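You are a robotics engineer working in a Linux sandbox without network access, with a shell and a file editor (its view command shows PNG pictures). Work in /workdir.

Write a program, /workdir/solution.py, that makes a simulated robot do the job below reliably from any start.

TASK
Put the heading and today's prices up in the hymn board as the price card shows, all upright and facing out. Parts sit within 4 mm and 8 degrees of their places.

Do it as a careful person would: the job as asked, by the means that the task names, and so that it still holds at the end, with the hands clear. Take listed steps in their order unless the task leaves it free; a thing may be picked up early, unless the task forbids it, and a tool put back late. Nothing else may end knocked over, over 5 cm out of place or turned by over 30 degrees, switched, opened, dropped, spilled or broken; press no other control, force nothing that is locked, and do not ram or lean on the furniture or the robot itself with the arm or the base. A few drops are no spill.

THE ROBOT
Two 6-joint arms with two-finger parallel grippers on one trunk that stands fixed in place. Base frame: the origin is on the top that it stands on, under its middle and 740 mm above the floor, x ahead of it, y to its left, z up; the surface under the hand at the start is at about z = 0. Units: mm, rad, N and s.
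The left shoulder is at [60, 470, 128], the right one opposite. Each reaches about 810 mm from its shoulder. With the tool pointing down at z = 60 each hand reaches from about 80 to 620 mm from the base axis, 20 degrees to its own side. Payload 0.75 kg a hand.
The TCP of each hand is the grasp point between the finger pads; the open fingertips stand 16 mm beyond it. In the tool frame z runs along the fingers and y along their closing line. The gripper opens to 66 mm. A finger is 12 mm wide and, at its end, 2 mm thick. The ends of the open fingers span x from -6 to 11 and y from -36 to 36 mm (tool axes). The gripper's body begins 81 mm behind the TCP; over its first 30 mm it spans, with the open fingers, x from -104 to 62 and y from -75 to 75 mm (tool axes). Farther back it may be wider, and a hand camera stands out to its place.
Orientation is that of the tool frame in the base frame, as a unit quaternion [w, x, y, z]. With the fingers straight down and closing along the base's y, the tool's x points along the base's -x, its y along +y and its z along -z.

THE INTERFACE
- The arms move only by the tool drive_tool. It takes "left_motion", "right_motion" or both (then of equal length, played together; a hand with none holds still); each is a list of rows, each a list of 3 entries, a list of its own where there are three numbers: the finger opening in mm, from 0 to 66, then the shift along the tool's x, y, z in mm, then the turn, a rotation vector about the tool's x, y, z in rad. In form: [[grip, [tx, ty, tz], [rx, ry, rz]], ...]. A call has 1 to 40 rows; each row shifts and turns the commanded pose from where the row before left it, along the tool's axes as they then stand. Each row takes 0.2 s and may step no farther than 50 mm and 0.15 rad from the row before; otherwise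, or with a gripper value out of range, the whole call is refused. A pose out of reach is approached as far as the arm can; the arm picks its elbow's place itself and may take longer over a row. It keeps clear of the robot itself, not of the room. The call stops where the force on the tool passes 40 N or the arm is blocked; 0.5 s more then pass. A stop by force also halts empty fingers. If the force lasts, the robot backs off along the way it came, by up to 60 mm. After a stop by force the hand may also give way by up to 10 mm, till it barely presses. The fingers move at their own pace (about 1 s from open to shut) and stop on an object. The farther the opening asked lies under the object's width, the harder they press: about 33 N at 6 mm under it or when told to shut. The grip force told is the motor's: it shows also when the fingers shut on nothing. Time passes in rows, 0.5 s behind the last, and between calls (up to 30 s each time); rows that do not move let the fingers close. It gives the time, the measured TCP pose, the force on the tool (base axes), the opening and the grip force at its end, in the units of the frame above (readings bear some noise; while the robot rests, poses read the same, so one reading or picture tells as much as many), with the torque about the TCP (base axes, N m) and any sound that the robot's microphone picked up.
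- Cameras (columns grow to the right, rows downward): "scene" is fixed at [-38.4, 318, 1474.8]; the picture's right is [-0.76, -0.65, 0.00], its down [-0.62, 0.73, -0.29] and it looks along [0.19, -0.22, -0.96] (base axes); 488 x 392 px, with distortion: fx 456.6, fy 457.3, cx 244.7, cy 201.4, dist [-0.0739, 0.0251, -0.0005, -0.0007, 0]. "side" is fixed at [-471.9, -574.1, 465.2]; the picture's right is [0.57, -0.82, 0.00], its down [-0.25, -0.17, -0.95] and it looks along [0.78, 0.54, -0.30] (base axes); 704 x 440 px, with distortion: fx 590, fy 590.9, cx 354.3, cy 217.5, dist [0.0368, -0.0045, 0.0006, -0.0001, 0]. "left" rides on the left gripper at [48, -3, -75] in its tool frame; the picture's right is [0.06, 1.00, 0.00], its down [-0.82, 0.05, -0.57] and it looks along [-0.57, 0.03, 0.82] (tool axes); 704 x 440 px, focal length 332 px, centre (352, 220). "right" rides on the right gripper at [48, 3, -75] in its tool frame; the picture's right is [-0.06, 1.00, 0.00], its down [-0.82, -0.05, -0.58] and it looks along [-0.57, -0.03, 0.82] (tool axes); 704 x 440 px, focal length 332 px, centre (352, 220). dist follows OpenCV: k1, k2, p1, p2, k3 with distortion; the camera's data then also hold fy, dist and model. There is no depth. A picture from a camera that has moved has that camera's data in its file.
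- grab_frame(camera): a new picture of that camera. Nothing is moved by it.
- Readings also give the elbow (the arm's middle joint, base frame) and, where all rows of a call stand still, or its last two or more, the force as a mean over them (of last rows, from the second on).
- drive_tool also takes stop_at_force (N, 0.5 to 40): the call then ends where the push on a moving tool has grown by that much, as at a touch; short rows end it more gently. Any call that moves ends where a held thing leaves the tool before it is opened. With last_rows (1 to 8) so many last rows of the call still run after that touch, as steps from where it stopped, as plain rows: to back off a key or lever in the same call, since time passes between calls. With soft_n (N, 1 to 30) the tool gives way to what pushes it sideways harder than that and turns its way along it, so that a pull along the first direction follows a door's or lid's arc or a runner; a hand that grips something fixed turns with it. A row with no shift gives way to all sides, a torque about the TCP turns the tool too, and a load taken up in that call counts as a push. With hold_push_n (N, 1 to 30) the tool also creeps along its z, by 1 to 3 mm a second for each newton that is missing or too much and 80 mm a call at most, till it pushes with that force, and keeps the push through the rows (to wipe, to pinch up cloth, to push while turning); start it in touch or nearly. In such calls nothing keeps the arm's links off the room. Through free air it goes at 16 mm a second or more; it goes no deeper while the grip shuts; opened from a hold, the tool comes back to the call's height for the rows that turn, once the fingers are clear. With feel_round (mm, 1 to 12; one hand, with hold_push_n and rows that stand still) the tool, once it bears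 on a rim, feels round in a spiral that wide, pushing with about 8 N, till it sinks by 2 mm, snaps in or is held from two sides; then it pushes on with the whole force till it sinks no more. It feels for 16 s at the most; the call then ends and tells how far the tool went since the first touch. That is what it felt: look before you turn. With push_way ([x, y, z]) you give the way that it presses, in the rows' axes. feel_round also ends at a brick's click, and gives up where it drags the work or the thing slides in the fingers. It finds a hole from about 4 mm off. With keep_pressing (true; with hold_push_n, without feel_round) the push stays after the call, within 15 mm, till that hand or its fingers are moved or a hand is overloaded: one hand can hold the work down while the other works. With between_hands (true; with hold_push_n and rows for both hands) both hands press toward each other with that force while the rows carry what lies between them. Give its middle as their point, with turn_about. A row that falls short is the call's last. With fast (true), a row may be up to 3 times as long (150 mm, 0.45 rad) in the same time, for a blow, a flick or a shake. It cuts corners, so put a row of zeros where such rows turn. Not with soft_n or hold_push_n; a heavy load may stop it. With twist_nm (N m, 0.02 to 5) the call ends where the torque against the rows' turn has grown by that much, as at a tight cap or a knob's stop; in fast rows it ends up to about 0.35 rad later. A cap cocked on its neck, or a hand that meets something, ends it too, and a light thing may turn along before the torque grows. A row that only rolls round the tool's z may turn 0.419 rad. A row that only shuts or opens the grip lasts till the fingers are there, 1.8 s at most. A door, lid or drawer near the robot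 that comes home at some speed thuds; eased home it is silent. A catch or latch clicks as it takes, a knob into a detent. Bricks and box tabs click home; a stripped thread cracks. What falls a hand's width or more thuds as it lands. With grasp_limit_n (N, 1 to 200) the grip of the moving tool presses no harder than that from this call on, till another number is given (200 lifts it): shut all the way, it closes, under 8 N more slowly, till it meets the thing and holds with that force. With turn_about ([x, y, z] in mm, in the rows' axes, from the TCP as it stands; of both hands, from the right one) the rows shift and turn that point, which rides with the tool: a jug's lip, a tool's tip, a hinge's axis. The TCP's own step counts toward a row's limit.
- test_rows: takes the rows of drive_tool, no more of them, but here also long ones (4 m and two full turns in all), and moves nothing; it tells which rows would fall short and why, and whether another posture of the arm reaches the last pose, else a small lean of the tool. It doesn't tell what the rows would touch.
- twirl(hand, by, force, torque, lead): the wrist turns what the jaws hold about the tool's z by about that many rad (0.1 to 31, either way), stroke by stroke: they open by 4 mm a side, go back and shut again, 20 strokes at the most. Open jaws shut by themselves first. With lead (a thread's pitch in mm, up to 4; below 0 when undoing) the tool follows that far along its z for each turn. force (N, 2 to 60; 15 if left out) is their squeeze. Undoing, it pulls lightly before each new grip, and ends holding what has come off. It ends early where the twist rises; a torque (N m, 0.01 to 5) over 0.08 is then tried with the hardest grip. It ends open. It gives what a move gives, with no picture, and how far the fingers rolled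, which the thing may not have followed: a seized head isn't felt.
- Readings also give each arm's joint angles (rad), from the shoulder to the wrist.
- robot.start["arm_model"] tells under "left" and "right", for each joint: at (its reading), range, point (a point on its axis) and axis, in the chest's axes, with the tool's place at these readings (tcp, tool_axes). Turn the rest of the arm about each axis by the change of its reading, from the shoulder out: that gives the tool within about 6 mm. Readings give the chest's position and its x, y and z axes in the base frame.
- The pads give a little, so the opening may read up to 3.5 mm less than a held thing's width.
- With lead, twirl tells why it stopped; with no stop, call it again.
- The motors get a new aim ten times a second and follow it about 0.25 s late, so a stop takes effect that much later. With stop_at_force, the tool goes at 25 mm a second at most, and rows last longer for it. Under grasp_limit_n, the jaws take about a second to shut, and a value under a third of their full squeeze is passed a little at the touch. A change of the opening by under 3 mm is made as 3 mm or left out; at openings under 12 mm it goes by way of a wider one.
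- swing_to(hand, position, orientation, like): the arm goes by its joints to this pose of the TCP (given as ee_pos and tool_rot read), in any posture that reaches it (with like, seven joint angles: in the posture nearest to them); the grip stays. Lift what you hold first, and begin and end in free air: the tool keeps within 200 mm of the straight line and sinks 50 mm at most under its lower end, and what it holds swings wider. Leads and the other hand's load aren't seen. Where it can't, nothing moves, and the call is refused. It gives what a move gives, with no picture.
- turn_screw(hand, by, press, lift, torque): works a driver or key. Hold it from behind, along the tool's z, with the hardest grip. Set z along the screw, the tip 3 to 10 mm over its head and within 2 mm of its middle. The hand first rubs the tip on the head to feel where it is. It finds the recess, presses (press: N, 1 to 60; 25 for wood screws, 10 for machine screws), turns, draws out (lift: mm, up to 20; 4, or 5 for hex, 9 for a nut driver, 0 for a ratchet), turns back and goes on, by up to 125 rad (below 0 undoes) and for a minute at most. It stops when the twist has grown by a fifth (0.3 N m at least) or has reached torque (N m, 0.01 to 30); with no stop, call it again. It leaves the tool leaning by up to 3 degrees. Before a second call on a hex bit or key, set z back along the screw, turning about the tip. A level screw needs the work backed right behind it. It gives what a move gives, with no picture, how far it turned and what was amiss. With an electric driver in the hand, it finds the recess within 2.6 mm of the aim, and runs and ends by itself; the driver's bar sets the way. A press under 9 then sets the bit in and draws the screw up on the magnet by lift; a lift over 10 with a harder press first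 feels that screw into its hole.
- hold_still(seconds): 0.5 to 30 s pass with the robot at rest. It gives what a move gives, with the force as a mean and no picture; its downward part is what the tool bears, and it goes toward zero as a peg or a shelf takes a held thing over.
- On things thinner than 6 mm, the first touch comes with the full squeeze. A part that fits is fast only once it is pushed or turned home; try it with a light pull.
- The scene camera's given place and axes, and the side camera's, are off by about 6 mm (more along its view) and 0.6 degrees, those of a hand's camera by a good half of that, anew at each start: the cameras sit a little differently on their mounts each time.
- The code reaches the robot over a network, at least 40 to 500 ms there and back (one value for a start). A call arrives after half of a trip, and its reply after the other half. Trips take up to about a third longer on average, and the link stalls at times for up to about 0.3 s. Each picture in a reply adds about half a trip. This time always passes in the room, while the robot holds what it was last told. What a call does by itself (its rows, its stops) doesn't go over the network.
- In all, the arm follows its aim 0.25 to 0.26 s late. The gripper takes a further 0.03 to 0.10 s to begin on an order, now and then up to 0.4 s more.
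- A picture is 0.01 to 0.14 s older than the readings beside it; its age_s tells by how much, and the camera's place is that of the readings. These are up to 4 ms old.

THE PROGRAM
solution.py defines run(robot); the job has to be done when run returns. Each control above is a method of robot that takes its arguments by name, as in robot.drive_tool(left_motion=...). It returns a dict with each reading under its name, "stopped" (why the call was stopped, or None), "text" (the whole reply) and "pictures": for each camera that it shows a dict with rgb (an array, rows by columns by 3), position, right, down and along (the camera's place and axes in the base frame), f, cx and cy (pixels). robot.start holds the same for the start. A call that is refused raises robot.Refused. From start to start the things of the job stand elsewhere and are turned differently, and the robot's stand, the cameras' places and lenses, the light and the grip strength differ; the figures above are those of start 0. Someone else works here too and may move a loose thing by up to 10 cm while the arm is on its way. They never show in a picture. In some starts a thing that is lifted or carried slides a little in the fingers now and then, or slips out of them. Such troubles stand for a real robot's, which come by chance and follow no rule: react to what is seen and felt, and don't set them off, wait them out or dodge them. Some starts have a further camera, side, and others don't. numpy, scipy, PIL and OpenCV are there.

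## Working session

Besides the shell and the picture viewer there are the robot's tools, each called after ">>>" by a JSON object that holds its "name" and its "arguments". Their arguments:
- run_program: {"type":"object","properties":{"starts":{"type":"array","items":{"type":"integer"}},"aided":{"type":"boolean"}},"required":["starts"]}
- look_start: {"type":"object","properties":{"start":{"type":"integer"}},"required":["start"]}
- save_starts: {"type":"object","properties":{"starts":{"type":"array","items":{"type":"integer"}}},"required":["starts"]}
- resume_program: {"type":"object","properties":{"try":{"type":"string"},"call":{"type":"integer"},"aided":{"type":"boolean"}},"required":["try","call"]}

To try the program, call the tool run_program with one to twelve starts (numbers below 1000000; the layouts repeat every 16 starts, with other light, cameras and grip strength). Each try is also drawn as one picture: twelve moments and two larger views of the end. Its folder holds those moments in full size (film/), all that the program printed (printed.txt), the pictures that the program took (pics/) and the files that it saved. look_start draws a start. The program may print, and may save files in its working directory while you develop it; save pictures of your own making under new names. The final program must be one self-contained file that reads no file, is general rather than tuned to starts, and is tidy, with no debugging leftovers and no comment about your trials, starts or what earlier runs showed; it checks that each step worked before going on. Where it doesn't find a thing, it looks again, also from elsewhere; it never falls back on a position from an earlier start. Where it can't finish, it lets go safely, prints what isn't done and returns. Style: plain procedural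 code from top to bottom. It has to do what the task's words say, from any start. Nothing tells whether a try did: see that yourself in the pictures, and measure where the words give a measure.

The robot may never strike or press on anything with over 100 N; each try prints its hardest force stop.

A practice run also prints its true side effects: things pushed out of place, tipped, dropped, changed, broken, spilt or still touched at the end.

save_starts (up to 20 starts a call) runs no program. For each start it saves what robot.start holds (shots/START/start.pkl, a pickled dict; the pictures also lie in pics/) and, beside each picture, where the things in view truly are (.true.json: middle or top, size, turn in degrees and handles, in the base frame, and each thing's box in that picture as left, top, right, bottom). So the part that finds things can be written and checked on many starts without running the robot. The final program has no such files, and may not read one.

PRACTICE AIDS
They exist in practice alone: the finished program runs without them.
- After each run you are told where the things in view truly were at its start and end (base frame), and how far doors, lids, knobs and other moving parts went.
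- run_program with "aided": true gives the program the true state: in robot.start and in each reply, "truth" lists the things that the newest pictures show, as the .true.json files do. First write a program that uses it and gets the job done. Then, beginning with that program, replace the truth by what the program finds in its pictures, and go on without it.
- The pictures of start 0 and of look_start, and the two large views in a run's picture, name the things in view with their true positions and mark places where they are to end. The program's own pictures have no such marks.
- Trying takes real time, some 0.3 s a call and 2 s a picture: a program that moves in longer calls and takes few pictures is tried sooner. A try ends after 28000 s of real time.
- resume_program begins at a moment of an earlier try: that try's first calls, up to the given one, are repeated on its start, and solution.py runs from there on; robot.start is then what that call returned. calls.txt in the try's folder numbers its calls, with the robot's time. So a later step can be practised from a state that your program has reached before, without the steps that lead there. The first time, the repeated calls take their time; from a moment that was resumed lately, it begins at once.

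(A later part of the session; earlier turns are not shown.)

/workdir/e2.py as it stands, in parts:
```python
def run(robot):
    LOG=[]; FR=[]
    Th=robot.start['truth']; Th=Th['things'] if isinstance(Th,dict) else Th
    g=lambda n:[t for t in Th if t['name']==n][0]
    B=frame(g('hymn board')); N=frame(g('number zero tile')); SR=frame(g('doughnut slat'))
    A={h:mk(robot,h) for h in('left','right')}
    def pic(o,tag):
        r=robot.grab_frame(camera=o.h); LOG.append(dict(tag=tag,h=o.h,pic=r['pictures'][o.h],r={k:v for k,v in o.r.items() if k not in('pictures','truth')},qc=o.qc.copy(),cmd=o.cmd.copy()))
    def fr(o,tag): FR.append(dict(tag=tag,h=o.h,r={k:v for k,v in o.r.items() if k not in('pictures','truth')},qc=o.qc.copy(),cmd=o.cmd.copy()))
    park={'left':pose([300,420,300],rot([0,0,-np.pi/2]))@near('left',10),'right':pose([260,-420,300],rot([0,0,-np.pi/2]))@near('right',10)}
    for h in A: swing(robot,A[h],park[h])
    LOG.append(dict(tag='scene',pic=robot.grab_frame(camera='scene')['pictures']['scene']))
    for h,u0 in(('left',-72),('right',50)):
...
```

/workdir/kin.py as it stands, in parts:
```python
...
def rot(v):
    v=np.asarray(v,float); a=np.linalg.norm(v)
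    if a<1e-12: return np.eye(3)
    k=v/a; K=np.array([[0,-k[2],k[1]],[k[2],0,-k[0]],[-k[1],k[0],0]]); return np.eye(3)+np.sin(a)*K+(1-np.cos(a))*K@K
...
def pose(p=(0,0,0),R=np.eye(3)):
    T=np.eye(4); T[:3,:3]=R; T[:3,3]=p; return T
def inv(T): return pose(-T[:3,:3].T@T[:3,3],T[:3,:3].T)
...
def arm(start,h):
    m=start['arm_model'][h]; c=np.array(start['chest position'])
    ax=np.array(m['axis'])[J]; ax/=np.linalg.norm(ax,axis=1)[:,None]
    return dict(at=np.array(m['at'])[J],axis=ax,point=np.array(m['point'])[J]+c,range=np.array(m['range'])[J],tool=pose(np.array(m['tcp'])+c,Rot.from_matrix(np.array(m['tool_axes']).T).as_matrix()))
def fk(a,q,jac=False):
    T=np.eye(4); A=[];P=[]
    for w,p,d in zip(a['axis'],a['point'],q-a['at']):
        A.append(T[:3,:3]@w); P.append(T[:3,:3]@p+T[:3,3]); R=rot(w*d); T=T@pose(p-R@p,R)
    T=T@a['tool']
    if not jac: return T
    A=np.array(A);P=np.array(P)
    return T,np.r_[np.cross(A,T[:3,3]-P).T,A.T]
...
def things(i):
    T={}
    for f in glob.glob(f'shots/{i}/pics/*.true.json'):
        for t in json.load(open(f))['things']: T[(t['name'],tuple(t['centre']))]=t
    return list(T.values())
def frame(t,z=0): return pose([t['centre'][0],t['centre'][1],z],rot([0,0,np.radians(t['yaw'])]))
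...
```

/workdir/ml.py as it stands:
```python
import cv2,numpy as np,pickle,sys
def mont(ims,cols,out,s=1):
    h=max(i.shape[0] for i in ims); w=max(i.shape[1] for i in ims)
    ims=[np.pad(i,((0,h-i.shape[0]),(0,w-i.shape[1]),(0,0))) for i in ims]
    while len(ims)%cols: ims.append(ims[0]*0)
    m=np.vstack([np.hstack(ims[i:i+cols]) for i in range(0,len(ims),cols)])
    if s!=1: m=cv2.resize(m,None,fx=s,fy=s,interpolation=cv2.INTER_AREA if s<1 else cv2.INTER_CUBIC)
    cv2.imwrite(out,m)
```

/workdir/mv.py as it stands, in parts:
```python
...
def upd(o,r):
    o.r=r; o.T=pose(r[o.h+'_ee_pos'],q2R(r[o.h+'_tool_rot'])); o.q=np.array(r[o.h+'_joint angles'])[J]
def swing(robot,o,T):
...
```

```bash
cd /workdir; cat > an1.py <<'E'
from kin import *
from ml import *
np.set_printoptions(linewidth=200,suppress=True,precision=1)
D=pickle.load(open('runs/004_start0/log.pkl','rb'))
for f in D['FR']:
    h=f['h']; a=arm(D['start'],h); r=f['r']; q=np.array(r[h+'_joint angles'])[J]
    T,Jm=fk(a,q,True); tau=Jm.T@np.r_[np.array(r[h+'_wrist_force'])/1000,r[h+'_ft_torque']]
    print(h[0],f['tag'].ljust(5),((f['qc']-q)*1000).round(0),(T[:3,3]-r[h+'_ee_pos']),(np.array(r[h+'_ee_pos'])-f['cmd'][:3,3]),tau.round(1))
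ims=[]
for i,l in enumerate(D['LOG']):
    if l['tag'] in('board','rack','grip'):
        im=l['pic']['rgb'][:,:,::-1].copy(); cv2.putText(im,str(i),(5,430),0,1,(0,255,255),2); ims.append(im)
mont(ims[:15]+ims[17:32],5,'v/a.png',.56)
E
python3 an1.py
```

```text
l swing [  5.  -6. -18.  -1. -10.   7.] [-0.3  0.1 -0.6] [-0.1  3.8 -8.3] [-0.   0.7  2.5 -0.2  1.5 -0.1]
l swing [ 5. -5. -3. -2.  2. 10.] [ 0.4 -0.  -0.1] [ 1.1  0.2 -2.9] [-0.1 -0.7 -0.6 -0.  -0.  -0.1]
l swing [ 4. -4. -0.  0. -3.  3.] [-0.1 -0.2 -0.2] [ 1.3  1.2 -1.4] [-0.1 -0.9 -1.1 -0.  -0.3 -0.1]
l swing [  7.  -3. -19.  -3.   1.   7.] [-0.1  0.6 -0.5] [ 0.1  5.4 -6.2] [-0.   0.8  2.6 -0.   1.2 -0.1]
l swing [ -1. -21.   0.   3. -10.   0.] [ 0.1  0.6 -0.5] [-1.   1.4 -7.8] [-0.1 -0.  -2.2  0.1 -1.3 -0. ]
l swing [ -4.  -1. -23.  -3.   7.  -6.] [-0.  -0.1  0.1] [-3.8  3.6 -7.9] [0.3 0.7 2.4 0.1 1.3 0.1]
l swing [ -2. -21. -27.   4.   2.  -7.] [-0.3  0.3 -0.5] [ -1.9   2.8 -17.4] [ 0.2  1.3  0.9 -0.   0.1  0.1]
l swing [ -4.  -6. -22.   7.  -3.  -6.] [-0.1 -0.2 -0.1] [ -2.6   2.  -11.5] [ 1.   0.5  2.3 -0.1  1.6  0. ]
l swing [ 8. -4.  1. -5. -3.  6.] [ 0.6 -0.2 -0.2] [ 1.2  1.  -1.1] [ 0.3 -1.  -1.4  0.2 -0.4 -0.1]
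l ramp  [ 4. -7. -2.  4. -1.  5.] [ 0.2 -0.  -0.3] [ 1.8  1.1 -3.2] [-0.2 -0.4  0.3 -0.1  0.3 -0.1]
l ramp  [ 5. -3. -5.  7.  3.  7.] [0.2 0.3 0. ] [ 2.5  1.3 -2.9] [-0.4 -0.7 -1.  -0.2 -0.3 -0.1]
l ramp  [ 6. -4. -5.  2.  4.  5.] [-0.4  0.  -0.6] [ 2.7  1.1 -2.6] [-0.2 -1.1 -1.3 -0.1 -0.3 -0.1]
l ramp  [ 7. -2. -4.  1.  7.  9.] [-0.2 -0.5  0.1] [ 3.   1.  -2.1] [-0.2 -1.3 -1.4 -0.1 -0.4 -0.1]
l ramp  [ 5. -3. -7.  2.  6.  8.] [ 0.3 -0.6 -0.2] [ 1.6  1.7 -3.1] [-0.3 -0.8 -1.  -0.2 -0.2 -0.1]
l ramp  [ 6. -2. -9.  1.  6.  5.] [-0.3 -0.1 -0.4] [ 2.1  1.7 -3.2] [-0.3 -1.1 -1.2 -0.2 -0.2 -0.1]
l ramp  [ 8. -2. -6.  0.  5.  8.] [ 0.2 -0.  -0.2] [ 2.4  1.4 -2.5] [-0.2 -0.9 -0.8 -0.1 -0.1 -0.1]
l ramp  [ 7. -3. -4. -1.  3.  8.] [ 0.3 -0.1  0.1] [ 1.8  1.1 -2.5] [-0.  -0.8 -1.1 -0.  -0.3 -0. ]
l ramp  [  4.  -7. -10.  -3.  -3.   2.] [ 0.5  0.2 -0. ] [-0.8  2.5 -5.7] [-0.1 -0.2  0.9 -0.1  0.8 -0.1]
l ramp  [  1. -11. -14.   1.  -2.  -4.] [0.1 0.3 0. ] [-0.9  2.7 -8.5] [ 0.1  0.   0.6  0.1  0.5 -0. ]
l ramp  [ -2. -15. -18.  -3.   2.  -3.] [-0.   0.3  0.1] [ -2.5   2.  -11.2] [ 0.1  0.6 -0.1  0.2 -0.4  0.1]
l ramp  [ -3. -19. -20.  -6.  -2.  -5.] [ 0.1 -0.  -0.1] [ -3.9   2.7 -13.3] [0.2 1.4 1.6 0.1 0.4 0.1]
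l ramp  [ -4. -23. -19.  -3.  -1.  -6.] [ 0.5  0.1 -0.2] [ -3.8   2.  -14.5] [ 0.1  1.1  0.5  0.1 -0.2  0.1]
l ramp  [ -4. -24. -19.  -4.  -0.  -8.] [ 0.1 -0.5  0.1] [ -3.4   2.2 -15.2] [0.3 1.2 1.3 0.2 0.3 0.1]
l ramp  [ -3. -19. -20.  -3.   3.  -2.] [ 0.3 -0.3  0.2] [ -3.    2.1 -13.8] [ 0.   0.6 -0.1  0.1 -0.3  0.1]
l ramp  [ -3. -21. -22.  -4.  -0.  -3.] [-0.3 -0.  -0.8] [ -3.    2.4 -14.4] [ 0.1  1.   0.5  0.1 -0.1  0.1]
l ramp  [ -1. -23. -19.  -4.  -2.  -4.] [ 0.2 -0.3 -0.1] [ -2.5   2.4 -15. ] [-0.1  1.3  1.   0.   0.1  0.1]
l ramp  [ -2. -22. -20.  -5.  -3.   1.] [ 0.   0.4 -0.3] [ -3.1   1.9 -14.9] [0.4 1.4 1.1 0.3 0.1 0.1]
l ramp  [ -3. -23. -18.  -6.  -4.  -5.] [0.4 0.3 0.2] [ -3.8   1.3 -15.2] [0.3 0.9 0.8 0.2 0.1 0.1]
l ramp  [ -6. -25. -19.   0.  -3.  -9.] [ 0.1 -0.1 -0.7] [ -3.4   1.5 -15.6] [0.1 1.3 0.9 0.1 0.  0. ]
l ramp  [ -4. -25. -16.  -4.  -4.  -0.] [ 0.2 -0.2  0.3] [ -3.3   1.  -15.6] [ 0.   0.8  0.4  0.1 -0.1  0.1]
l ramp  [ -4. -24. -20.  -6.  -3.  -1.] [-0.   0.5 -0.8] [ -3.7   0.7 -15.6] [0.1 1.2 1.3 0.2 0.3 0.1]
l ramp  [ -7. -21. -19.   2.  -2.  -7.] [-0.3  0.2  0.2] [ -2.9   0.9 -15.2] [-0.   1.4  1.1  0.1  0.1  0.1]
l ramp  [ -6. -25. -18.  -3.  -6.  -7.] [-0.4  0.2 -0.3] [ -3.4   0.6 -16.1] [-0.2  1.2  1.1  0.   0.1  0.1]
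l ramp  [ -3. -19. -14.   3.   2.  -0.] [-0.6  0.  -0.2] [ -0.3   0.3 -12.1] [-0.2  0.4 -0.3 -0.1 -0.5  0. ]
l ramp  [ -0. -15. -10.   2.   2.   3.] [-0.4  0.2 -0.5] [ 0.5  0.2 -8.9] [-0.3  0.2 -0.9 -0.3 -0.8 -0.1]
l ramp  [  3. -11.  -6.   5.   1.   9.] [-0.3  0.4 -0.3] [ 2.1  0.6 -6.1] [-0.6 -0.3 -1.2 -0.4 -0.7 -0.1]
l ramp  [ 2. -7. -3.  9.  2.  1.] [-0.2  0.2 -0.5] [ 2.6  0.5 -3.4] [-0.5 -0.7 -1.1 -0.3 -0.5 -0.1]
l ramp  [ 5. -3. -1. -1.  1.  7.] [-0.1 -0.1  0. ] [ 1.7  0.6 -1.6] [-0.1 -1.1 -1.  -0.1 -0.2 -0. ]
l ramp  [ 5. -5. -1.  4.  2.  9.] [-0.1  0.5 -0.2] [ 2.7  0.1 -2.2] [ 0.1 -1.2 -1.2 -0.  -0.3 -0.1]
l ramp  [ 6. -2. -3.  4.  5.  3.] [-0.   0.   0.1] [ 3.   0.8 -1.9] [-0.  -0.8 -0.9 -0.1 -0.3 -0.1]
l ramp  [ 8. -2. -5.  2.  5.  8.] [0.4 0.2 0.1] [ 2.7  1.1 -2.5] [ 0.  -0.9 -1.  -0.1 -0.3 -0.1]
l ramp  [ 9. -3. -6.  1.  6. 12.] [ 0.3  0.2 -0.5] [ 3.   1.2 -2.6] [ 0.  -0.6 -0.8 -0.  -0.2 -0.1]
l ramp  [ 7. -3. -5.  1.  7.  4.] [ 0.5  0.2 -0.1] [ 2.2  0.5 -2.6] [-0.2 -0.8 -0.9 -0.1 -0.3 -0.1]
l ramp  [ 8. -4. -5.  0.  6.  6.] [ 0.3  0.1 -0.2] [ 2.6  0.8 -2.9] [-0.2 -1.1 -1.  -0.2 -0.1 -0.1]
l ramp  [ 4. -3. -4.  5.  5.  4.] [ 0.4  0.3 -0. ] [ 2.   0.4 -2.5] [-0.3 -0.9 -1.3 -0.2 -0.5 -0. ]
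l ramp  [ 7. -1. -6.  0.  6. 10.] [0.2 0.4 0.1] [ 2.1  0.8 -2.3] [-0.2 -0.9 -1.2 -0.1 -0.4 -0. ]
l ramp  [ 3. -2. -5.  1.  6.  2.] [-0.1 -0.5  0.3] [ 1.3  0.8 -2.6] [ 0.  -0.5 -0.9  0.  -0.4  0. ]
l ramp  [ 4. -4. -5.  5.  2.  4.] [-0.1  0.5 -0.8] [ 2.1  1.  -2.4] [-0.2 -1.1 -1.5 -0.1 -0.4 -0.1]
l ramp  [ 5. -3. -4.  4.  4. 10.] [ 0.1  0.2 -0.1] [ 2.3  0.8 -2.4] [-0.5 -0.8 -0.8 -0.4 -0.1 -0.1]
l ramp  [ 2. -7. -8.  2. -0.  4.] [0.1 0.1 0.2] [ 0.2  1.7 -5.4] [-0.1 -0.6 -0.1 -0.   0.3 -0.1]
l ramp  [ -1. -11. -12.  -4.  -2.  -2.] [ 0.2 -0.1  0.2] [-2.4  2.  -8. ] [-0.   0.3  0.8 -0.   0.4  0. ]
l ramp  [ -4. -15. -16.   2.  -0.  -3.] [ 0.1 -0.1  0.2] [ -2.4   2.4 -10.8] [0.2 0.7 0.8 0.2 0.2 0.1]
l ramp  [ -5. -19. -20.   0.  -4.  -5.] [0.  0.4 0. ] [ -3.6   2.9 -13.5] [0.2 1.4 1.5 0.2 0.4 0.1]
l ramp  [ -6. -23. -17.  -1.  -5.  -8.] [-0.3 -0.   0.1] [ -3.5   2.3 -14.3] [0.3 0.9 0.7 0.3 0.1 0.1]
l ramp  [ -6. -22. -19.   0.  -0. -10.] [ 0.   0.1 -0. ] [ -3.4   1.7 -14.4] [ 0.1  1.1  0.5  0.1 -0.2  0.1]
l ramp  [ -3. -24. -16.  -3.  -3.  -2.] [ 0.1 -0.   0.2] [ -2.8   1.7 -14.6] [0.  1.6 1.3 0.1 0.1 0.1]
l ramp  [ -5. -21. -20.  -2.   2.  -5.] [-0.6  0.1 -0.5] [ -2.7   1.4 -14. ] [ 0.5  1.4  0.6  0.3 -0.2  0.1]
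l ret0  [ -3. -19. -15.   2.  -3.   1.] [0.4 0.  0.3] [ -2.3   2.  -12.6] [0.1 1.  0.8 0.1 0.1 0.1]
l ret0  [  6. -19. -15.   2.  -3.   2.] [-0.1  0.2 -0. ] [  1.4   3.2 -12.3] [-0.4  0.8  0.7 -0.2  0.1 -0. ]
l ret1  [  6. -23. -13.   0.  -0.   2.] [-0.1 -0.1  0.4] [  1.6   2.1 -13.5] [-0.2  0.9  0.  -0.1 -0.5 -0. ]
l ret1  [  4.  -2. -13.   3.   2.   1.] [-0.2 -0.2  0.4] [ 1.   3.2 -5.5] [-0.1  0.1  1.  -0.2  0.6 -0. ]
l ret2  [  4.  -5. -22.   3.   2.   1.] [-0.1 -0.2  0.1] [ 0.2  4.8 -9.3] [-0.2  0.7  2.4 -0.2  1.3 -0. ]
l ret2  [ 4. -5. -5.  2.  4.  1.] [ 0.1 -0.2  0.2] [ 1.6  0.9 -3.8] [-0.1 -1.1 -1.5  0.  -0.4  0. ]
l ret3  [ 4. -5. -6. -4. -0.  1.] [-0.5  0.2  0.6] [ 0.7  0.9 -4.5] [-0.2 -0.7 -0.2  0.   0.1  0.1]
l ret3  [  4.  -7. -10.   7.   2.   2.] [-0.1  0.2 -0.2] [ 2.1  2.2 -5.9] [-0.1 -0.2  0.4 -0.1  0.3 -0. ]
l ret4  [  4.  -9. -10.   0.   4.   2.] [ 0.1 -0.  -0.6] [ 0.9  1.3 -6.1] [-0.1 -0.6 -0.9 -0.1 -0.3 -0. ]
l ret4  [  4.  -9. -10.   2.   5.   2.] [ 0.3 -0.1 -0.4] [ 1.1  1.4 -6.3] [ 0.2 -0.4  0.4  0.   0.4 -0. ]
l ret5  [  4.  -9. -10.   2.   4.  -6.] [ 0.4  0.  -0.2] [ 1.   1.4 -6.5] [-0.4 -0.2 -0.  -0.1  0.1  0.1]
l ret5  [  4.  -9. -10.   2.   4.   6.] [ 0.4 -0.3 -0.1] [ 1.   1.7 -6.6] [-0.  -0.2  0.5 -0.1  0.4 -0.1]
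l swing [ 6. -0. -2. -6.  0. -7.] [ 0.1  0.  -0.2] [-0.2  0.6 -0.3] [-0.2 -1.  -1.3 -0.1 -0.1  0.1]
l swing [ 4.  0.  1. -3. -5. -2.] [-0.2 -0.2  0.6] [-0.2  1.  -0.2] [-0.2 -0.6 -0.9 -0.  -0.1  0.1]
l swing [ -8.  -3.  -3.  14.   4. -10.] [ 0.1  0.4 -0.3] [-0.5  0.1 -2.1] [ 0.  -0.5 -0.5  0.1 -0.1  0.1]
l swing [  9. -21.   4.  -7.  -4.  13.] [ 0.   0.  -0.1] [ 0.6  0.7 -3.6] [-0.3 -0.2 -1.8 -0.2 -1.  -0.1]
l swing [  7.  -2. -23.   6.   2.   3.] [ 0.3  0.3 -0.5] [-5.1  4.3 -6.5] [ 0.1  0.2  2.2 -0.3  1.3 -0.1]
r swing [ -1.  -5. -23.   0.  -2.   4.] [-0.4  0.  -0.5] [ -0.7  -2.  -10. ] [ 0.4  1.2  2.6  0.1  1.9 -0.1]
r swing [  1. -20.  -1.  -0.  -5.   6.] [-0.2 -0.3 -0.4] [  0.7   1.1 -10. ] [-0.3 -0.5 -1.8 -0.  -1.3 -0. ]
r swing [  2. -32.   3.   2.  -6.   4.] [0.4 0.2 0. ] [  0.7  -0.2 -15. ] [ 0.1 -0.3 -2.6  0.1 -1.8 -0.1]
r swing [  5.  -6. -22.  -5.   3.   9.] [-0.3 -0.3 -0.2] [ 0.5 -4.8 -8.8] [-0.   0.8  2.7 -0.   1.7 -0.1]
r swing [ -5. -32.   2.  10.  -7. -12.] [ 0.5  0.1 -0.2] [ -1.7  -1.  -14.9] [-0.1  0.4 -2.1  0.1 -1.5  0.1]
r swing [ -2.  -2. -30.   2.  10.  -8.] [ 0.3 -0.8 -0.6] [ -2.3  -3.4 -10.1] [-0.   1.   2.9 -0.   1.8  0.1]
r swing [ -2. -32. -19.   5.  -5.  -4.] [-0.1  0.1 -0.1] [ -0.9  -1.7 -23.8] [-0.   1.8  1.2 -0.1  0.1  0.1]
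r swing [  1.  -5. -26.   6.   1.  -1.] [ 0.1 -0.1 -0.4] [  0.2  -2.  -12.8] [ 0.7  1.   2.8 -0.2  2.1  0. ]
r swing [  3. -13.  -2.  -2.  -2.   6.] [-0.7 -0.4 -0.4] [ 1.7  0.3 -6.9] [-0.3 -1.2 -1.6 -0.  -0.7 -0.1]
r ramp  [ 6. -9. -3.  3. -0.  9.] [ 0.6 -0.4 -0. ] [ 2.6 -0.6 -5.6] [-0.2 -0.7 -0.6 -0.2 -0.2 -0.1]
r ramp  [ 4. -5. -8.  3.  6.  2.] [-0.3 -0.1  0.2] [ 2.6 -0.7 -5.3] [-0.3 -1.1 -1.2 -0.2 -0.4 -0.1]
r ramp  [ 7. -5. -5. -1.  5.  7.] [-0.1  0.1  0.3] [ 3.1 -0.7 -4.4] [-0.4 -1.4 -1.1 -0.2 -0.3 -0. ]
r ramp  [  5. -10.  -3.   5.   1.   7.] [-0.   0.  -0.8] [ 3.2 -0.8 -5.2] [-0.  -0.7 -0.4 -0.1  0.  -0.1]
r ramp  [ 6. -7. -3.  2.  2. 10.] [ 0.2 -0.2 -0.4] [ 2.9 -0.6 -4.1] [-0.6 -1.3 -0.9 -0.3 -0.2 -0.1]
r ramp  [ 7. -5. -2. -1.  4.  5.] [-0.2 -0.3  0.4] [ 3.3 -0.  -3.5] [-0.3 -1.2 -0.9 -0.2 -0.2 -0.1]
r ramp  [ 7. -8. -3.  4. -0.  6.] [ 0.2 -0.2 -0.4] [ 3.6 -1.2 -4.7] [-0.5 -1.1 -0.7 -0.3 -0.1 -0.1]
r ramp  [ 6. -7. -1.  1.  1.  9.] [-0.2  0.1  0.3] [ 3.1 -0.6 -4.2] [-0.2 -0.6 -0.5 -0.2 -0.1 -0.1]
r ramp  [  3. -13.  -7.  -0.  -2.   3.] [ 0.1 -0.4 -1.1] [ 0.8 -1.1 -7.6] [-0.2 -0.5 -0.8 -0.  -0.3 -0. ]
r ramp  [ -0. -15. -11.  -1.  -6.  -3.] [ 0.1 -0.   0.3] [ -1.2  -2.4 -11.2] [ 0.2  0.9  1.8 -0.   1.  -0. ]
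r ramp  [ -3. -19. -13.  -0.  -5.  -2.] [-0.1 -0.1  0.2] [ -2.2  -1.9 -13.7] [0.8 1.1 2.1 0.3 1.2 0.1]
r ramp  [ -4. -23. -14.  -0.  -6.  -5.] [-0.2 -0.   0.5] [ -2.6  -1.9 -16.3] [-0.   1.9  1.8 -0.1  0.6  0.1]
r ramp  [ -5. -27. -16.  -1.  -2.  -9.] [-0.1 -0.2  0.3] [ -3.2  -0.8 -18.7] [ 0.1  1.1  0.3  0.1 -0.3  0.1]
r ramp  [ -3. -31. -15.  -5.  -6.  -3.] [ 0.4 -0.3 -0.5] [ -3.5  -1.  -19.6] [ 0.5  1.3  0.7  0.3 -0.1  0.1]
r ramp  [ -4. -32. -13.  -4.  -3.  -5.] [ 0.1  0.2 -0.5] [ -3.2  -0.3 -19.6] [0.1 1.9 1.2 0.1 0.  0.1]
r ramp  [ -2. -29. -16.  -3.  -0.  -8.] [ 0.5 -0.5 -0.9] [ -2.4   0.1 -18.7] [ 0.   1.2  0.2  0.1 -0.4  0.1]
r ramp  [ -3. -31. -14.  -1.  -6.  -3.] [ 0.3 -0.3  0.1] [ -2.5  -0.6 -20.3] [0.5 1.7 1.3 0.3 0.2 0.1]
r ramp  [ -5. -32. -17.  -0.  -4.  -6.] [-0.1 -0.1 -1.1] [ -2.9  -0.6 -20.7] [-0.2  1.8  1.3 -0.   0.2  0.1]
r ramp  [ -4. -31. -19.  -0.  -3.  -7.] [-0.  -0.  -0.4] [ -2.5  -0.8 -21.6] [0.7 1.8 1.1 0.4 0.1 0.1]
r ramp  [ -7. -31. -18.  -1.  -5. -11.] [-0.6 -0.2 -0.5] [ -3.5  -0.1 -21.4] [0.3 1.6 1.3 0.2 0.3 0.1]
r ramp  [ -5. -32. -16.  -4.  -4.  -3.] [-0.5  0.3 -0.3] [ -3.    0.1 -21.4] [ 0.   1.7  1.   0.1 -0.   0.1]
r ramp  [ -4. -30. -19.  -4.  -3.  -4.] [ 0.4 -0.3 -0.5] [ -3.6   0.1 -21.3] [0.3 1.9 1.3 0.2 0.2 0.1]
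r ramp  [ -7. -33. -14.   2.  -7.  -8.] [0.2 0.1 0.2] [ -3.5   0.3 -22.1] [0.3 1.6 1.  0.2 0.2 0.1]
r ramp  [ -3. -28. -18.  -1.  -1.  -7.] [ 0.1 -0.2 -0.4] [ -2.    0.4 -20.2] [ 0.4  1.4  0.2  0.3 -0.5  0.1]
r ramp  [ -0. -24. -12.   5.  -0.  -1.] [ 0.3  0.2 -0.3] [  0.6  -0.3 -16.1] [-0.1  1.7  1.1 -0.1  0.1 -0. ]
r ramp  [  3. -20.  -8.   1.   2.   5.] [ 0.1 -0.2 -0.6] [  1.6   0.5 -12.3] [ 0.2  0.1 -0.4 -0.  -0.4 -0.1]
r ramp  [  6. -16.  -4.   2.   1.   2.] [ 0.2 -0.1 -0.4] [ 3.1 -0.1 -9.1] [ 0.1 -0.6 -0.8 -0.  -0.4 -0.1]
r ramp  [  7. -12.  -0.   4.  -5.   5.] [ 0.5 -0.3 -0.3] [ 3.5 -1.  -6.1] [-0.5 -0.4 -0.4 -0.3 -0.2 -0.1]
r ramp  [ 5. -8. -0.  5. -3.  6.] [ 0.2 -0.4 -0.5] [ 3.  -0.6 -3.8] [ 0.  -0.6 -0.9 -0.1 -0.5 -0.1]
r ramp  [ 6. -9.  3.  4. -4.  8.] [ 0.5 -0.2 -0.3] [ 3.1 -0.6 -3.5] [-0.3 -1.4 -1.2 -0.2 -0.3 -0.1]
r ramp  [ 5. -9.  3.  3. -5.  2.] [-0.4  0.  -0.3] [ 3.3 -0.7 -3.5] [-0.  -0.8 -0.4 -0.1 -0.  -0.1]
r ramp  [  7. -10.   2.   2.  -2.   6.] [ 0.1 -0.2 -0.8] [ 3.6 -0.3 -3.8] [-0.5 -0.8 -0.6 -0.3 -0.2 -0.1]
r ramp  [ 6. -8.  1. -1. -1.  9.] [-0.2  0.1 -0.6] [ 2.8 -0.4 -3.2] [-0.6 -1.3 -0.9 -0.3 -0.2 -0.1]
r ramp  [  6. -11.   3.   3.  -6.   9.] [-0.2 -0.1 -0.8] [ 3.5 -0.9 -4. ] [ 0.  -1.1 -0.7 -0.  -0.1 -0.1]
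r ramp  [ 3. -7. -4.  6.  2.  3.] [-0.4  0.2 -0.7] [ 2.8 -0.9 -4.2] [-0.2 -0.6 -0.6 -0.1 -0.2 -0. ]
r ramp  [ 6. -6. -1.  3.  1.  9.] [-0.2  0.3 -0.5] [ 3.5 -1.  -2.9] [-0.3 -1.3 -1.  -0.2 -0.2 -0.1]
r ramp  [ 8. -4. -6. -0.  5. 12.] [ 0.2 -0.2 -0.4] [ 3.4 -0.9 -3.5] [-0.3 -0.9 -0.7 -0.1 -0.2 -0.1]
r ramp  [ 7. -7. -6.  1. -1.  4.] [ 0.3 -0.3 -0.7] [ 2.7 -1.7 -4.8] [-0.4 -0.5  0.3 -0.2  0.4 -0.1]
r ramp  [ 7. -3. -5.  2.  5.  6.] [ 0.2 -0.   0.1] [ 3.3 -0.9 -3.3] [-0.  -1.3 -1.1 -0.1 -0.2 -0.1]
r ramp  [ 3. -6. -1.  6.  1.  3.] [0.2 0.3 0.2] [ 2.2 -0.8 -3.7] [ 0.2 -1.1 -1.1  0.1 -0.4 -0.1]
r ramp  [ -0. -11.  -7.   2.  -7.  -3.] [ 0.5 -0.2 -0.6] [-0.9 -2.1 -7.2] [ 0.1  0.3  1.3  0.   0.9 -0. ]
r ramp  [ -3. -15. -11.  -2.  -4.  -9.] [ 0.5 -0.3 -0.4] [ -3.1  -1.3 -10.4] [0.5 0.2 0.3 0.3 0.2 0. ]
r ramp  [ -5. -19. -13.  -3.  -2.  -2.] [-0.2  0.1 -0. ] [ -3.4  -1.1 -13.4] [0.2 0.7 0.6 0.1 0.2 0.1]
r ramp  [ -4. -23.  -8.  -2.  -8.  -5.] [ 0.1  0.3 -0.1] [ -3.   -1.3 -13.8] [-0.1  1.3  1.9 -0.   0.9  0.1]
r ramp  [ -4. -26.  -9.  -1.  -3.  -4.] [-0.6 -0.1  0.1] [ -1.9  -0.  -15.8] [ 0.3  0.7 -0.1  0.2 -0.5  0.1]
r ramp  [ -5. -30.  -4.  -0.  -8.  -8.] [-0.2  0.1 -0.1] [ -2.4   0.2 -16.2] [ 0.1  0.6 -0.7  0.  -0.9  0.1]
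r ramp  [ -4. -32.  -8.  -3.  -5.  -5.] [-0.1 -0.2  0.2] [ -2.6   0.6 -18.7] [ 0.   0.4 -0.7  0.1 -0.7  0.1]
r ramp  [ -2. -31. -12.  -5.  -4.  -6.] [0.2 0.2 0.1] [ -2.5  -0.4 -19.5] [-0.1  1.6  0.6  0.1 -0.4  0.1]
r ret0  [ -4. -26. -12.   2.  -4.   1.] [-0.3 -0.2 -0.9] [ -1.7  -0.5 -16.1] [ 0.1  1.3  0.7  0.1 -0.1  0.1]
r ret0  [  3. -24. -12.   2.  -0.   1.] [-0.  -0.3 -0.5] [  1.5  -0.8 -15.5] [-0.6  0.4 -0.7 -0.2 -0.8  0. ]
r ret1  [  3. -31. -10.   5.  -4.   1.] [ 0.2 -0.3 -0.2] [  1.9  -0.9 -18.7] [-0.1  1.4  0.2 -0.1 -0.6 -0.1]
r ret1  [  3.  -5. -10.  -0.  -0.  -1.] [ 0.5  0.  -0.5] [ 0.3 -1.9 -5.5] [-0.1  0.1  1.3 -0.1  1.  -0.1]
r ret2  [  1.  -6. -17.   2.  -4.  -1.] [-0.6  0.2  0.3] [ 0.2 -3.8 -9.2] [ 0.2  0.8  2.7  0.   1.9 -0.1]
r ret2  [ 1. -8. -0. -0. -2. -1.] [-0.3  0.3 -0.1] [ 0.7 -0.3 -4.1] [-0.1 -0.4 -0.4 -0.  -0.2 -0.1]
r ret3  [ 1. -8. -5. -2. -4. -1.] [-0.2  0.2 -0.2] [-0.2 -1.3 -5.7] [-0.  -0.3  0.5  0.   0.6  0. ]
r ret3  [ 1. -8. -9.  5. -2. -1.] [-0.4  0.  -0.1] [ 1.2 -1.9 -7.1] [ 0.1 -0.   0.3 -0.1  0.2 -0.1]
r ret4  [  1.  -8. -10.  -0.  -9.  -1.] [-0.5 -0.   0.2] [-0.2 -3.  -7.9] [-0.3 -0.1  1.2 -0.1  1.1  0. ]
r ret4  [  1. -10. -10.  -0.   7.  -1.] [-0.4  0.5 -0.4] [ 0.8 -0.4 -7.8] [-0.3 -0.8 -0.7 -0.2 -0.2 -0.1]
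r ret5  [  1. -10. -10.   2.  -0.  -4.] [-0.   0.2 -0. ] [ 0.4 -1.5 -8.4] [-0.4 -0.2  0.  -0.1  0.1  0.1]
r ret5  [  1. -10. -10.  -2.  -0.  10.] [-0.1  0.2 -0.1] [-0.3 -1.3 -8.3] [ 0.5 -0.1  0.6  0.1  0.6 -0.1]
r swing [11. -2. -1. -8. -3. 12.] [-0.1 -0.2 -0.2] [ 0.6 -1.4 -0.8] [-0.4 -0.8 -1.3 -0.3 -0.2 -0.1]
r swing [ 5. -1. -1. -3. -4.  7.] [-0.2 -0.3 -0.2] [ 0.1 -1.1 -0.4] [-0.2 -0.5 -0.6 -0.2 -0.  -0.1]
r swing [ -4. -17.  -1.   6.  -1.  -5.] [0.2 0.  0.1] [-0.7 -0.1 -5.1] [-0.   0.  -1.7  0.3 -1.   0.1]
r swing [  5. -11.  -2.  -2.   5.   8.] [ 0.3 -0.4 -0.2] [ 0.5  0.2 -2.9] [-0.4 -0.2 -1.8 -0.3 -1.1 -0.1]
r swing [ -3.  -3. -19.   4.  -2.  -9.] [ 0.1 -0.  -0.3] [-5.  -3.3 -6.6] [ 0.   0.4  1.9 -0.2  1.   0.1]
```

View /workdir/v/a.png

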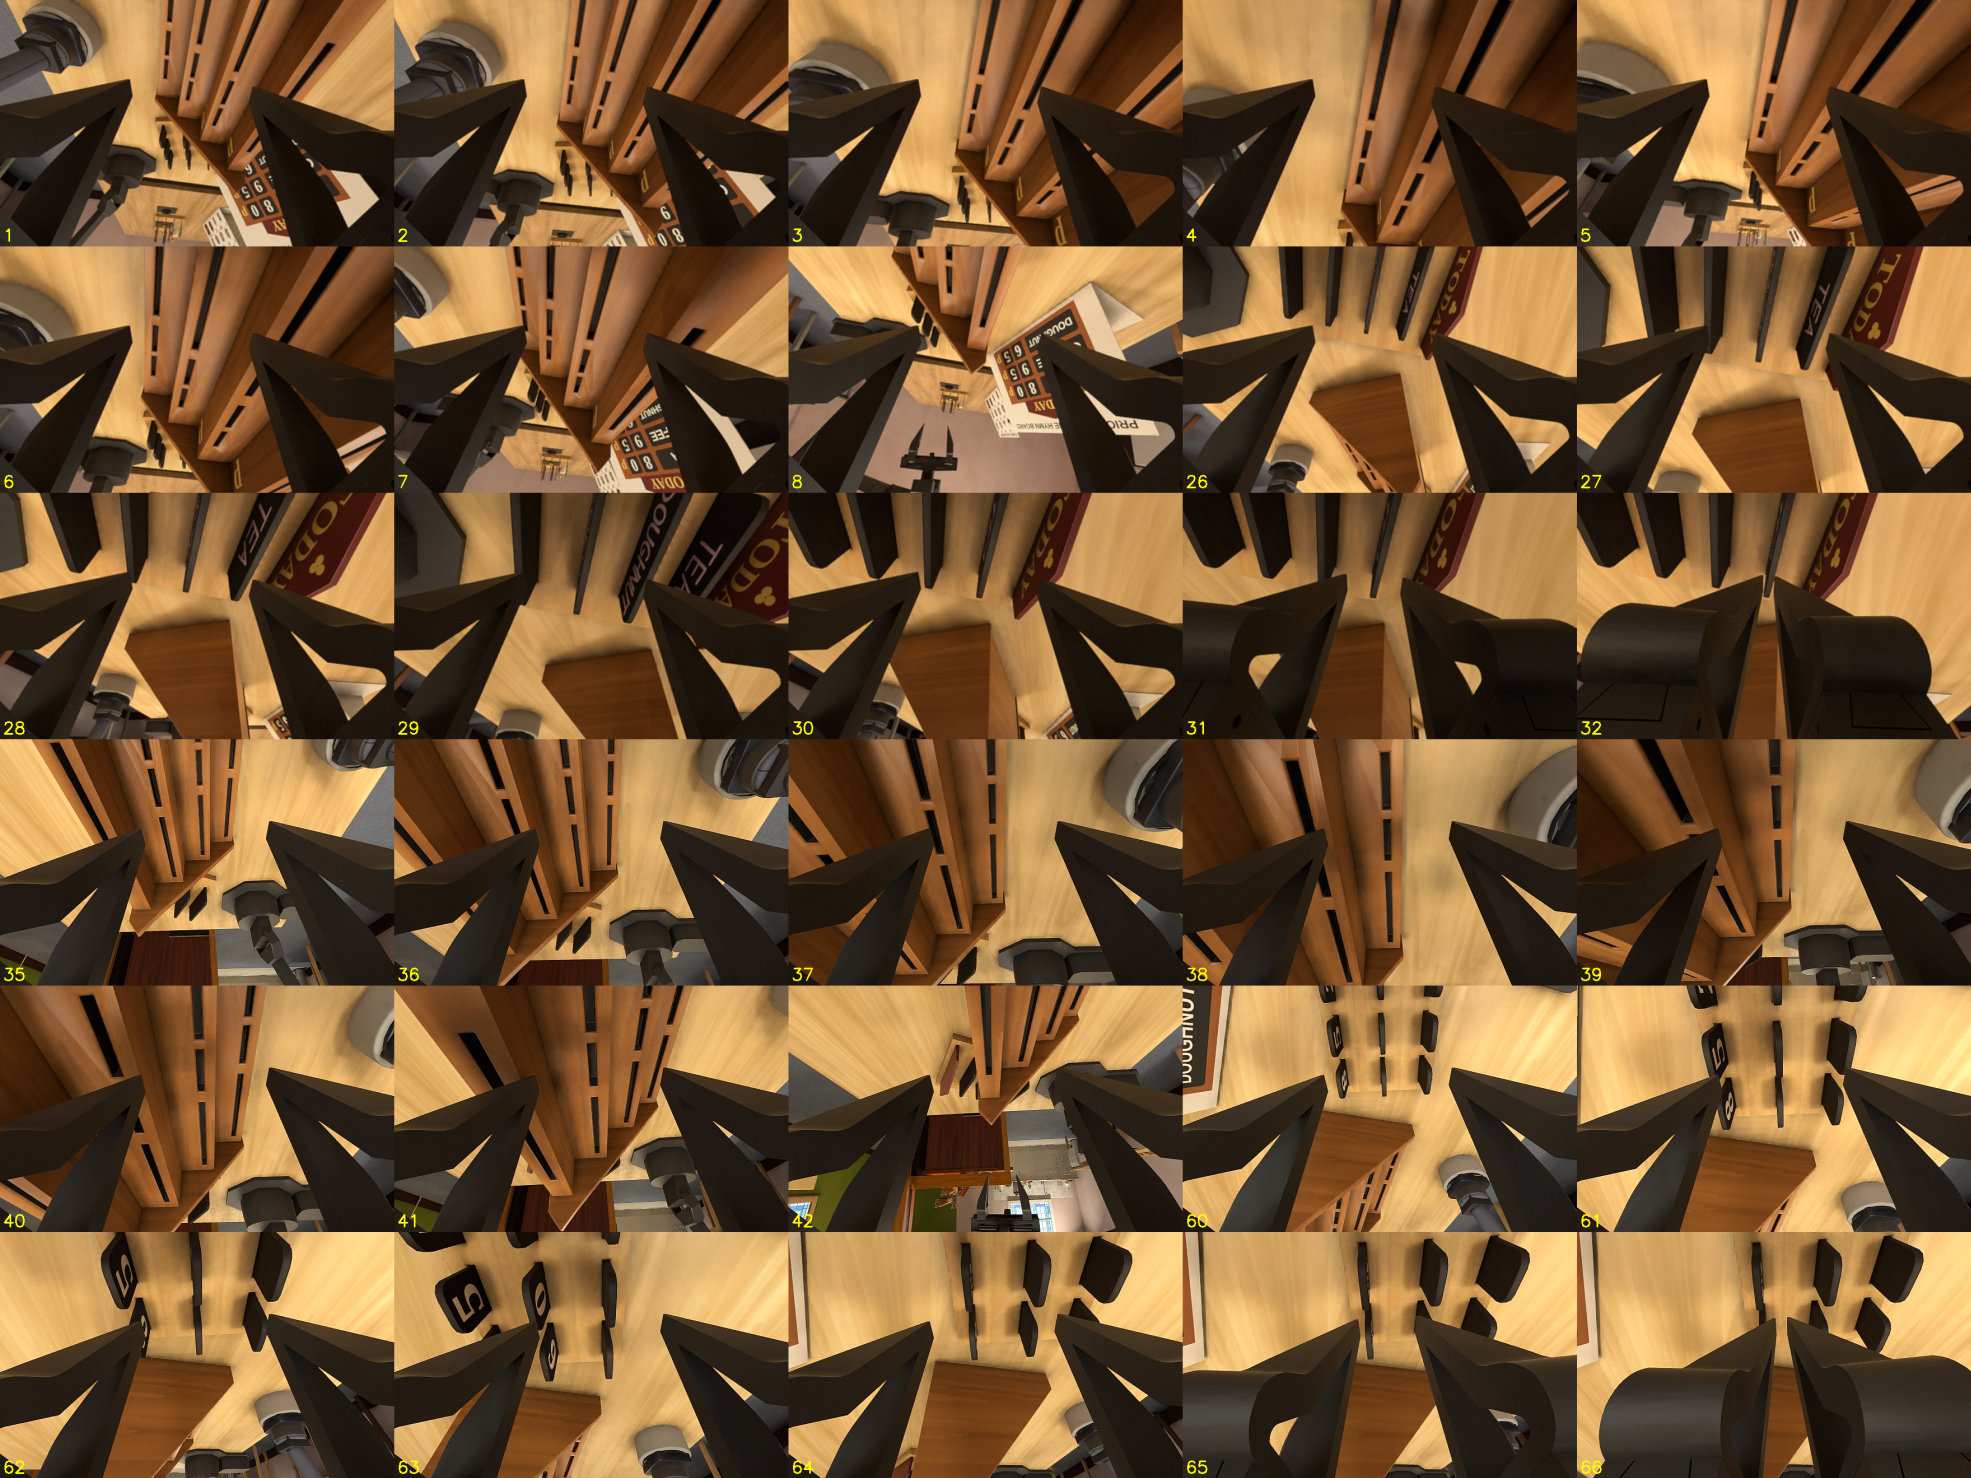

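```bash
cd /workdir; cat > fitb.py <<'E'
from kin import *
from ml import *
from scipy.ndimage import map_coordinates, gaussian_filter
from scipy.optimize import least_squares
from scipy.sparse import lil_matrix
np.set_printoptions(linewidth=200,suppress=True,precision=2)
names='v0 run z0 rise s0 s1 a0 a1 b0 b1 hv hz h0 h1 w c vf ui uo vb hf zc0 vc1 vcf'.split()
G0=dict(v0=-79,run=50,z0=25,rise=52,s0=-133,s1=-11.6,a0=4.5,a1=47,b0=56.5,b1=99.4,hv=72,hz=181,h0=-86,h1=86,w=3.4,c=1.5,vf=-91,ui=145,uo=157,vb=90,hf=58,zc0=30,vc1=75,vcf=-93)
def segs(g):
    S=[] # a,b,darkdir,kind
    def slot(u0,u1,v,z):
        z=z-g['c'];w=g['w']
        S.extend([([u0,v-w,z],[u1,v-w,z],[0,1,0],0),([u0,v+w,z],[u1,v+w,z],[0,-1,0],0),([u0,v-w*.6,z],[u0,v+w*.6,z],[1,0,0],1),([u1,v-w*.6,z],[u1,v+w*.6,z],[-1,0,0],1)])
    for k in range(3):
        v=g['v0']+k*g['run']; z=g['z0']+k*g['rise']
        for a in 'sab': slot(g[a+'0'],g[a+'1'],v,z)
    slot(g['h0'],g['h1'],g['hv'],g['hz'])
    for k in range(4):
        v=g['vf']+k*g['run'] if k<3 else g['hf']; z=g['z0']+k*g['rise'] if k<3 else g['hz']
        S.append(([-g['ui'],v,z],[g['ui'],v,z],[0,0,-1],2))
        if k: S.append(([-g['ui'],v,g['z0']+(k-1)*g['rise']],[g['ui'],v,g['z0']+(k-1)*g['rise']],[0,0,1],3))
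        v1=g['vf']+(k+1)*g['run'] if k<2 else (g['hf'] if k==2 else g['vb'])
        for s in(-1,1): S.append(([s*g['ui'],v,z],[s*g['ui'],v1,z],[s,0,0],4))
    S.append(([-g['ui'],g['vb'],g['hz']],[g['ui'],g['vb'],g['hz']],[0,-1,0],5))
    for s in(-1,1):
        for u in(g['ui'],g['uo']): S.append(([s*u,g['vcf'],g['zc0']],[s*u,g['vc1'],222],[-s,0,0],6))
    return [np.array([s[i] for s in S],float) for i in range(4)]
def boxes(g):
    B=[([-145,g['vf']+k*g['run'],0],[145,g['vb'],g['z0']+k*g['rise']-g['c']-.6]) for k in range(3)]+[([-145,g['hf'],0],[145,g['vb'],g['hz']-g['c']-.6])]
    return np.array(B,float)
def proj(C,P):
    c=(P-C[:3,3])@C[:3,:3]; return 331.9*c[:,:2]/np.maximum(c[:,2:],1)+[351.5,219.5],c[:,2]
def camT(p): return pose(p['position'],Rot.from_matrix(np.c_[p['right'],p['down'],p['along']]).as_matrix())
def fmask(rgb):
    m=((rgb[:,:,0]<95)&(rgb[:,:,0].astype(int)-rgb[:,:,2]<35)).astype(np.uint8); m=cv2.morphologyEx(m,cv2.MORPH_OPEN,np.ones((5,5)))
    return m
def fixedmask(stack):
    m=np.percentile(np.array([s[:,:,0] for s in stack]),90,axis=0)<110
    m=cv2.morphologyEx(m.astype(np.uint8),cv2.MORPH_OPEN,np.ones((3,3))); m[:120]=0
    return cv2.dilate(m,np.ones((11,11)))>0
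def samples(g,C,mask):
    A,B,Dk,K=segs(g); n=np.maximum(3,(np.linalg.norm(B-A,axis=1)/4).astype(int)); I=np.repeat(np.arange(len(n)),n); t=np.concatenate([(np.arange(m)+.5)/m for m in n])
    P=A[I]+(B-A)[I]*t[:,None]; p,z=proj(C,P); d=proj(C,P+(B-A)[I]*.01)[0]-p; N=np.c_[-d[:,1],d[:,0]]; N/=np.linalg.norm(N,axis=1)[:,None]+1e-9
    N*=np.sign(((proj(C,P+Dk[I])[0]-p)*N).sum(1))[:,None]
    ok=(z>20)&(p>5).all(1)&(p<[698,434]).all(1); ok[ok]&=~mask[p[ok,1].astype(int),p[ok,0].astype(int)]
    o=C[:3,3]; dr=P-o
    for lo,hi in boxes(g):
        t0=(lo+[0,.5,0]-o)/dr;t1=(hi-[0,.5,0]-o)/dr; a=np.minimum(t0,t1).max(1); b=np.maximum(t0,t1).min(1); ok&=~((a<b)&(a<.995)&(b>0))
    return I[ok],t[ok],P[ok],p[ok],N[ok],K[I][ok]
def search(im,p,N,K,r):
    s=np.arange(-r-1,r+1.01,.5); q=p[:,None]+N[:,None]*s[None,:,None]; v=map_coordinates(im,[q[...,1],q[...,0]],order=1,mode='nearest')
    gr=v[:,:-2]-v[:,2:]; gr=np.where((K>=2)[:,None],np.abs(gr),gr); w=gr*np.exp(-.5*(s[1:-1]/(r*.9))**2)
    i=w[:,1:-1].argmax(1)+1; a=np.arange(len(p)); y0,y1,y2=gr[a,i-1],gr[a,i],gr[a,i+1]
    off=s[1:-1][i]+.5*np.clip((y2-y0)/(2*(2*y1-y0-y2)+1e-6),-1,1)
    return off,(y1>np.where(K>=2,4,10))&(y1>=y0)&(y1>=y2)
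def mv(C,x): return C@pose(x[:3],rot(x[3:]))
def track(g,im,C,mask,rs=(8,6,4,3,2,2),kinds=(0,1)):
    for r in rs:
        I,t,P,p,N,K=samples(g,C,mask); off,ok=search(im,p,N,K,r); use=np.isin(K,kinds); ok&=use
        if ok.sum()<20: return C,0
        c=((P-C[:3,3])@C[:3,:3])[ok]; n=N[ok]; gp=np.c_[n/c[:,2:],-(n*c[:,:2]).sum(1)/c[:,2]**2]*331.9; Jm=np.c_[-gp,np.cross(gp,c)]; e=off[ok]; x=np.zeros(6)
        for it in range(5):
            w=np.where(K[ok]==1,2,1)/(1+((e-Jm@x)/max(.6,r/4))**2)
            x=np.linalg.solve(Jm.T@(Jm*w[:,None])+np.diag([.02]*3+[500]*3),Jm.T@(w*e))
        C=mv(C,x)
    return C,(np.abs(e-Jm@x)<1).sum()/use.sum()
def coarse(g,im,C,mask):
    I,t,P,p,N,K=samples(g,C,mask&False); s=K==0; P=(P+segs(g)[2][I]*3.4)[s]; c=(P-C[:3,3])@C[:3,:3]
    bh=cv2.morphologyEx(np.log(im+10).astype(np.float32),cv2.MORPH_BLACKHAT,np.ones((25,25))); sc=gaussian_filter(np.clip(bh-.3,0,.6)*~mask,2)
    a=np.radians(np.arange(-9,9.1,.6)); V=np.array(np.meshgrid(a,a,np.radians(np.arange(-9,9.1,1.5)))).reshape(3,-1).T; R=Rot.from_rotvec(V).as_matrix()
    cc=np.einsum('nj,kji->kni',c[::3],R); q=331.9*cc[...,:2]/cc[...,2:]+[351.5,219.5]; ins=(q>0).all(2)&(q<[703,439]).all(2); q=np.clip(q,0,[703,439]).astype(int)
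    S=(sc[q[...,1],q[...,0]]*ins).sum(1); out=[]
    for k in range(6):
        i=S.argmax(); out.append(C@pose(R=R[i])); S[np.linalg.norm((V-V[i])*[1,1,.4],axis=1)<.04]=0
    return out
def draw(g,rgb,C,mask):
    im=cv2.resize(rgb[:,:,::-1],None,fx=2,fy=2,interpolation=cv2.INTER_CUBIC); I,t,P,p,N,K=samples(g,C,mask)
    for x,k in zip(p,K): cv2.circle(im,tuple(((x*2+.5)*16).astype(int)),16,(0,255,0) if k<2 else (255,255,0),-1,cv2.LINE_AA,4)
    return im
if __name__=='__main__':
    V=[]; g=dict(G0)
    for run in (0,8,4):
        D=pickle.load(open(f'runs/004_start{run}/log.pkl','rb')); B=frame([t for t in things(run) if t['name']=='hymn board'][0])
        for h in('left','right'):
            Ls=[l for l in D['LOG'] if l.get('h')==h and l['tag'] in('board','hyst','rack')]; mask=fixedmask([l['pic']['rgb'] for l in Ls if l['tag']!='hyst']); E=None
            for l in Ls:
                if l['tag']=='rack': continue
                im=gaussian_filter(l['pic']['rgb'][:,:,0].astype(float),.7); C0=inv(B)@camT(l['pic'])
                cands=coarse(g,im,C0,mask) if E is None else [C0@E]
                C,s=max((track(g,im,c,mask) for c in cands),key=lambda x:x[1])
                if s<.6: C,s=max([(C,s)]+[track(g,im,c,mask) for c in coarse(g,im,C0,mask)],key=lambda x:x[1])
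                if s>.6: E=inv(C0)@C; V.append(dict(run=run,h=h,l=l,C=C,C0=C0,B=B,mask=mask,start=D['start']))
                print(round(s,2),end=' ')
            print()
    pickle.dump(V,open('V.pkl','wb'))
    mont([draw(g,V[i]['l']['pic']['rgb'],V[i]['C'],V[i]['mask']) for i in(25,31)],1,'v/a.png')
E
python3 fitb.py
```

```text
0.74 0.72 0.72 0.7 0.67 0.72 0.67 0.64 0.73 0.71 0.69 0.72 0.69 0.74 0.69 0.7 0.74 0.7 0.72 0.69 0.68 0.69 0.72 0.7 0.7 
0.82 0.78 0.79 0.71 0.69 0.75 0.8 0.8 0.82 0.79 0.78 0.77 0.81 0.8 0.82 0.82 0.82 0.8 0.81 0.81 0.79 0.8 0.8 0.8 0.82 
0.7 0.66 0.69 0.68 0.66 0.66 0.73 0.64 0.72 0.72 0.69 0.71 0.7 0.69 0.74 0.69 0.71 0.71 0.74 0.77 0.71 0.69 0.73 0.66 0.72 
0.84 0.75 0.79 0.76 0.72 0.76 0.78 0.75 0.78 0.74 0.74 0.76 0.77 0.73 0.81 0.74 0.76 0.73 0.8 0.8 0.76 0.76 0.78 0.77 0.77 
0.79 0.78 0.83 0.76 0.79 0.84 0.77 0.8 0.76 0.83 0.73 0.84 0.73 0.74 0.76 0.77 0.8 0.76 0.8 0.82 0.78 0.79 0.76 0.82 0.78 
0.84 0.8 0.77 0.83 0.71 0.77 0.78 0.8 0.79 0.79 0.79 0.8 0.83 0.8 0.8 0.84 0.77 0.83 0.82 0.82 0.78 0.83 0.82 0.79 
```

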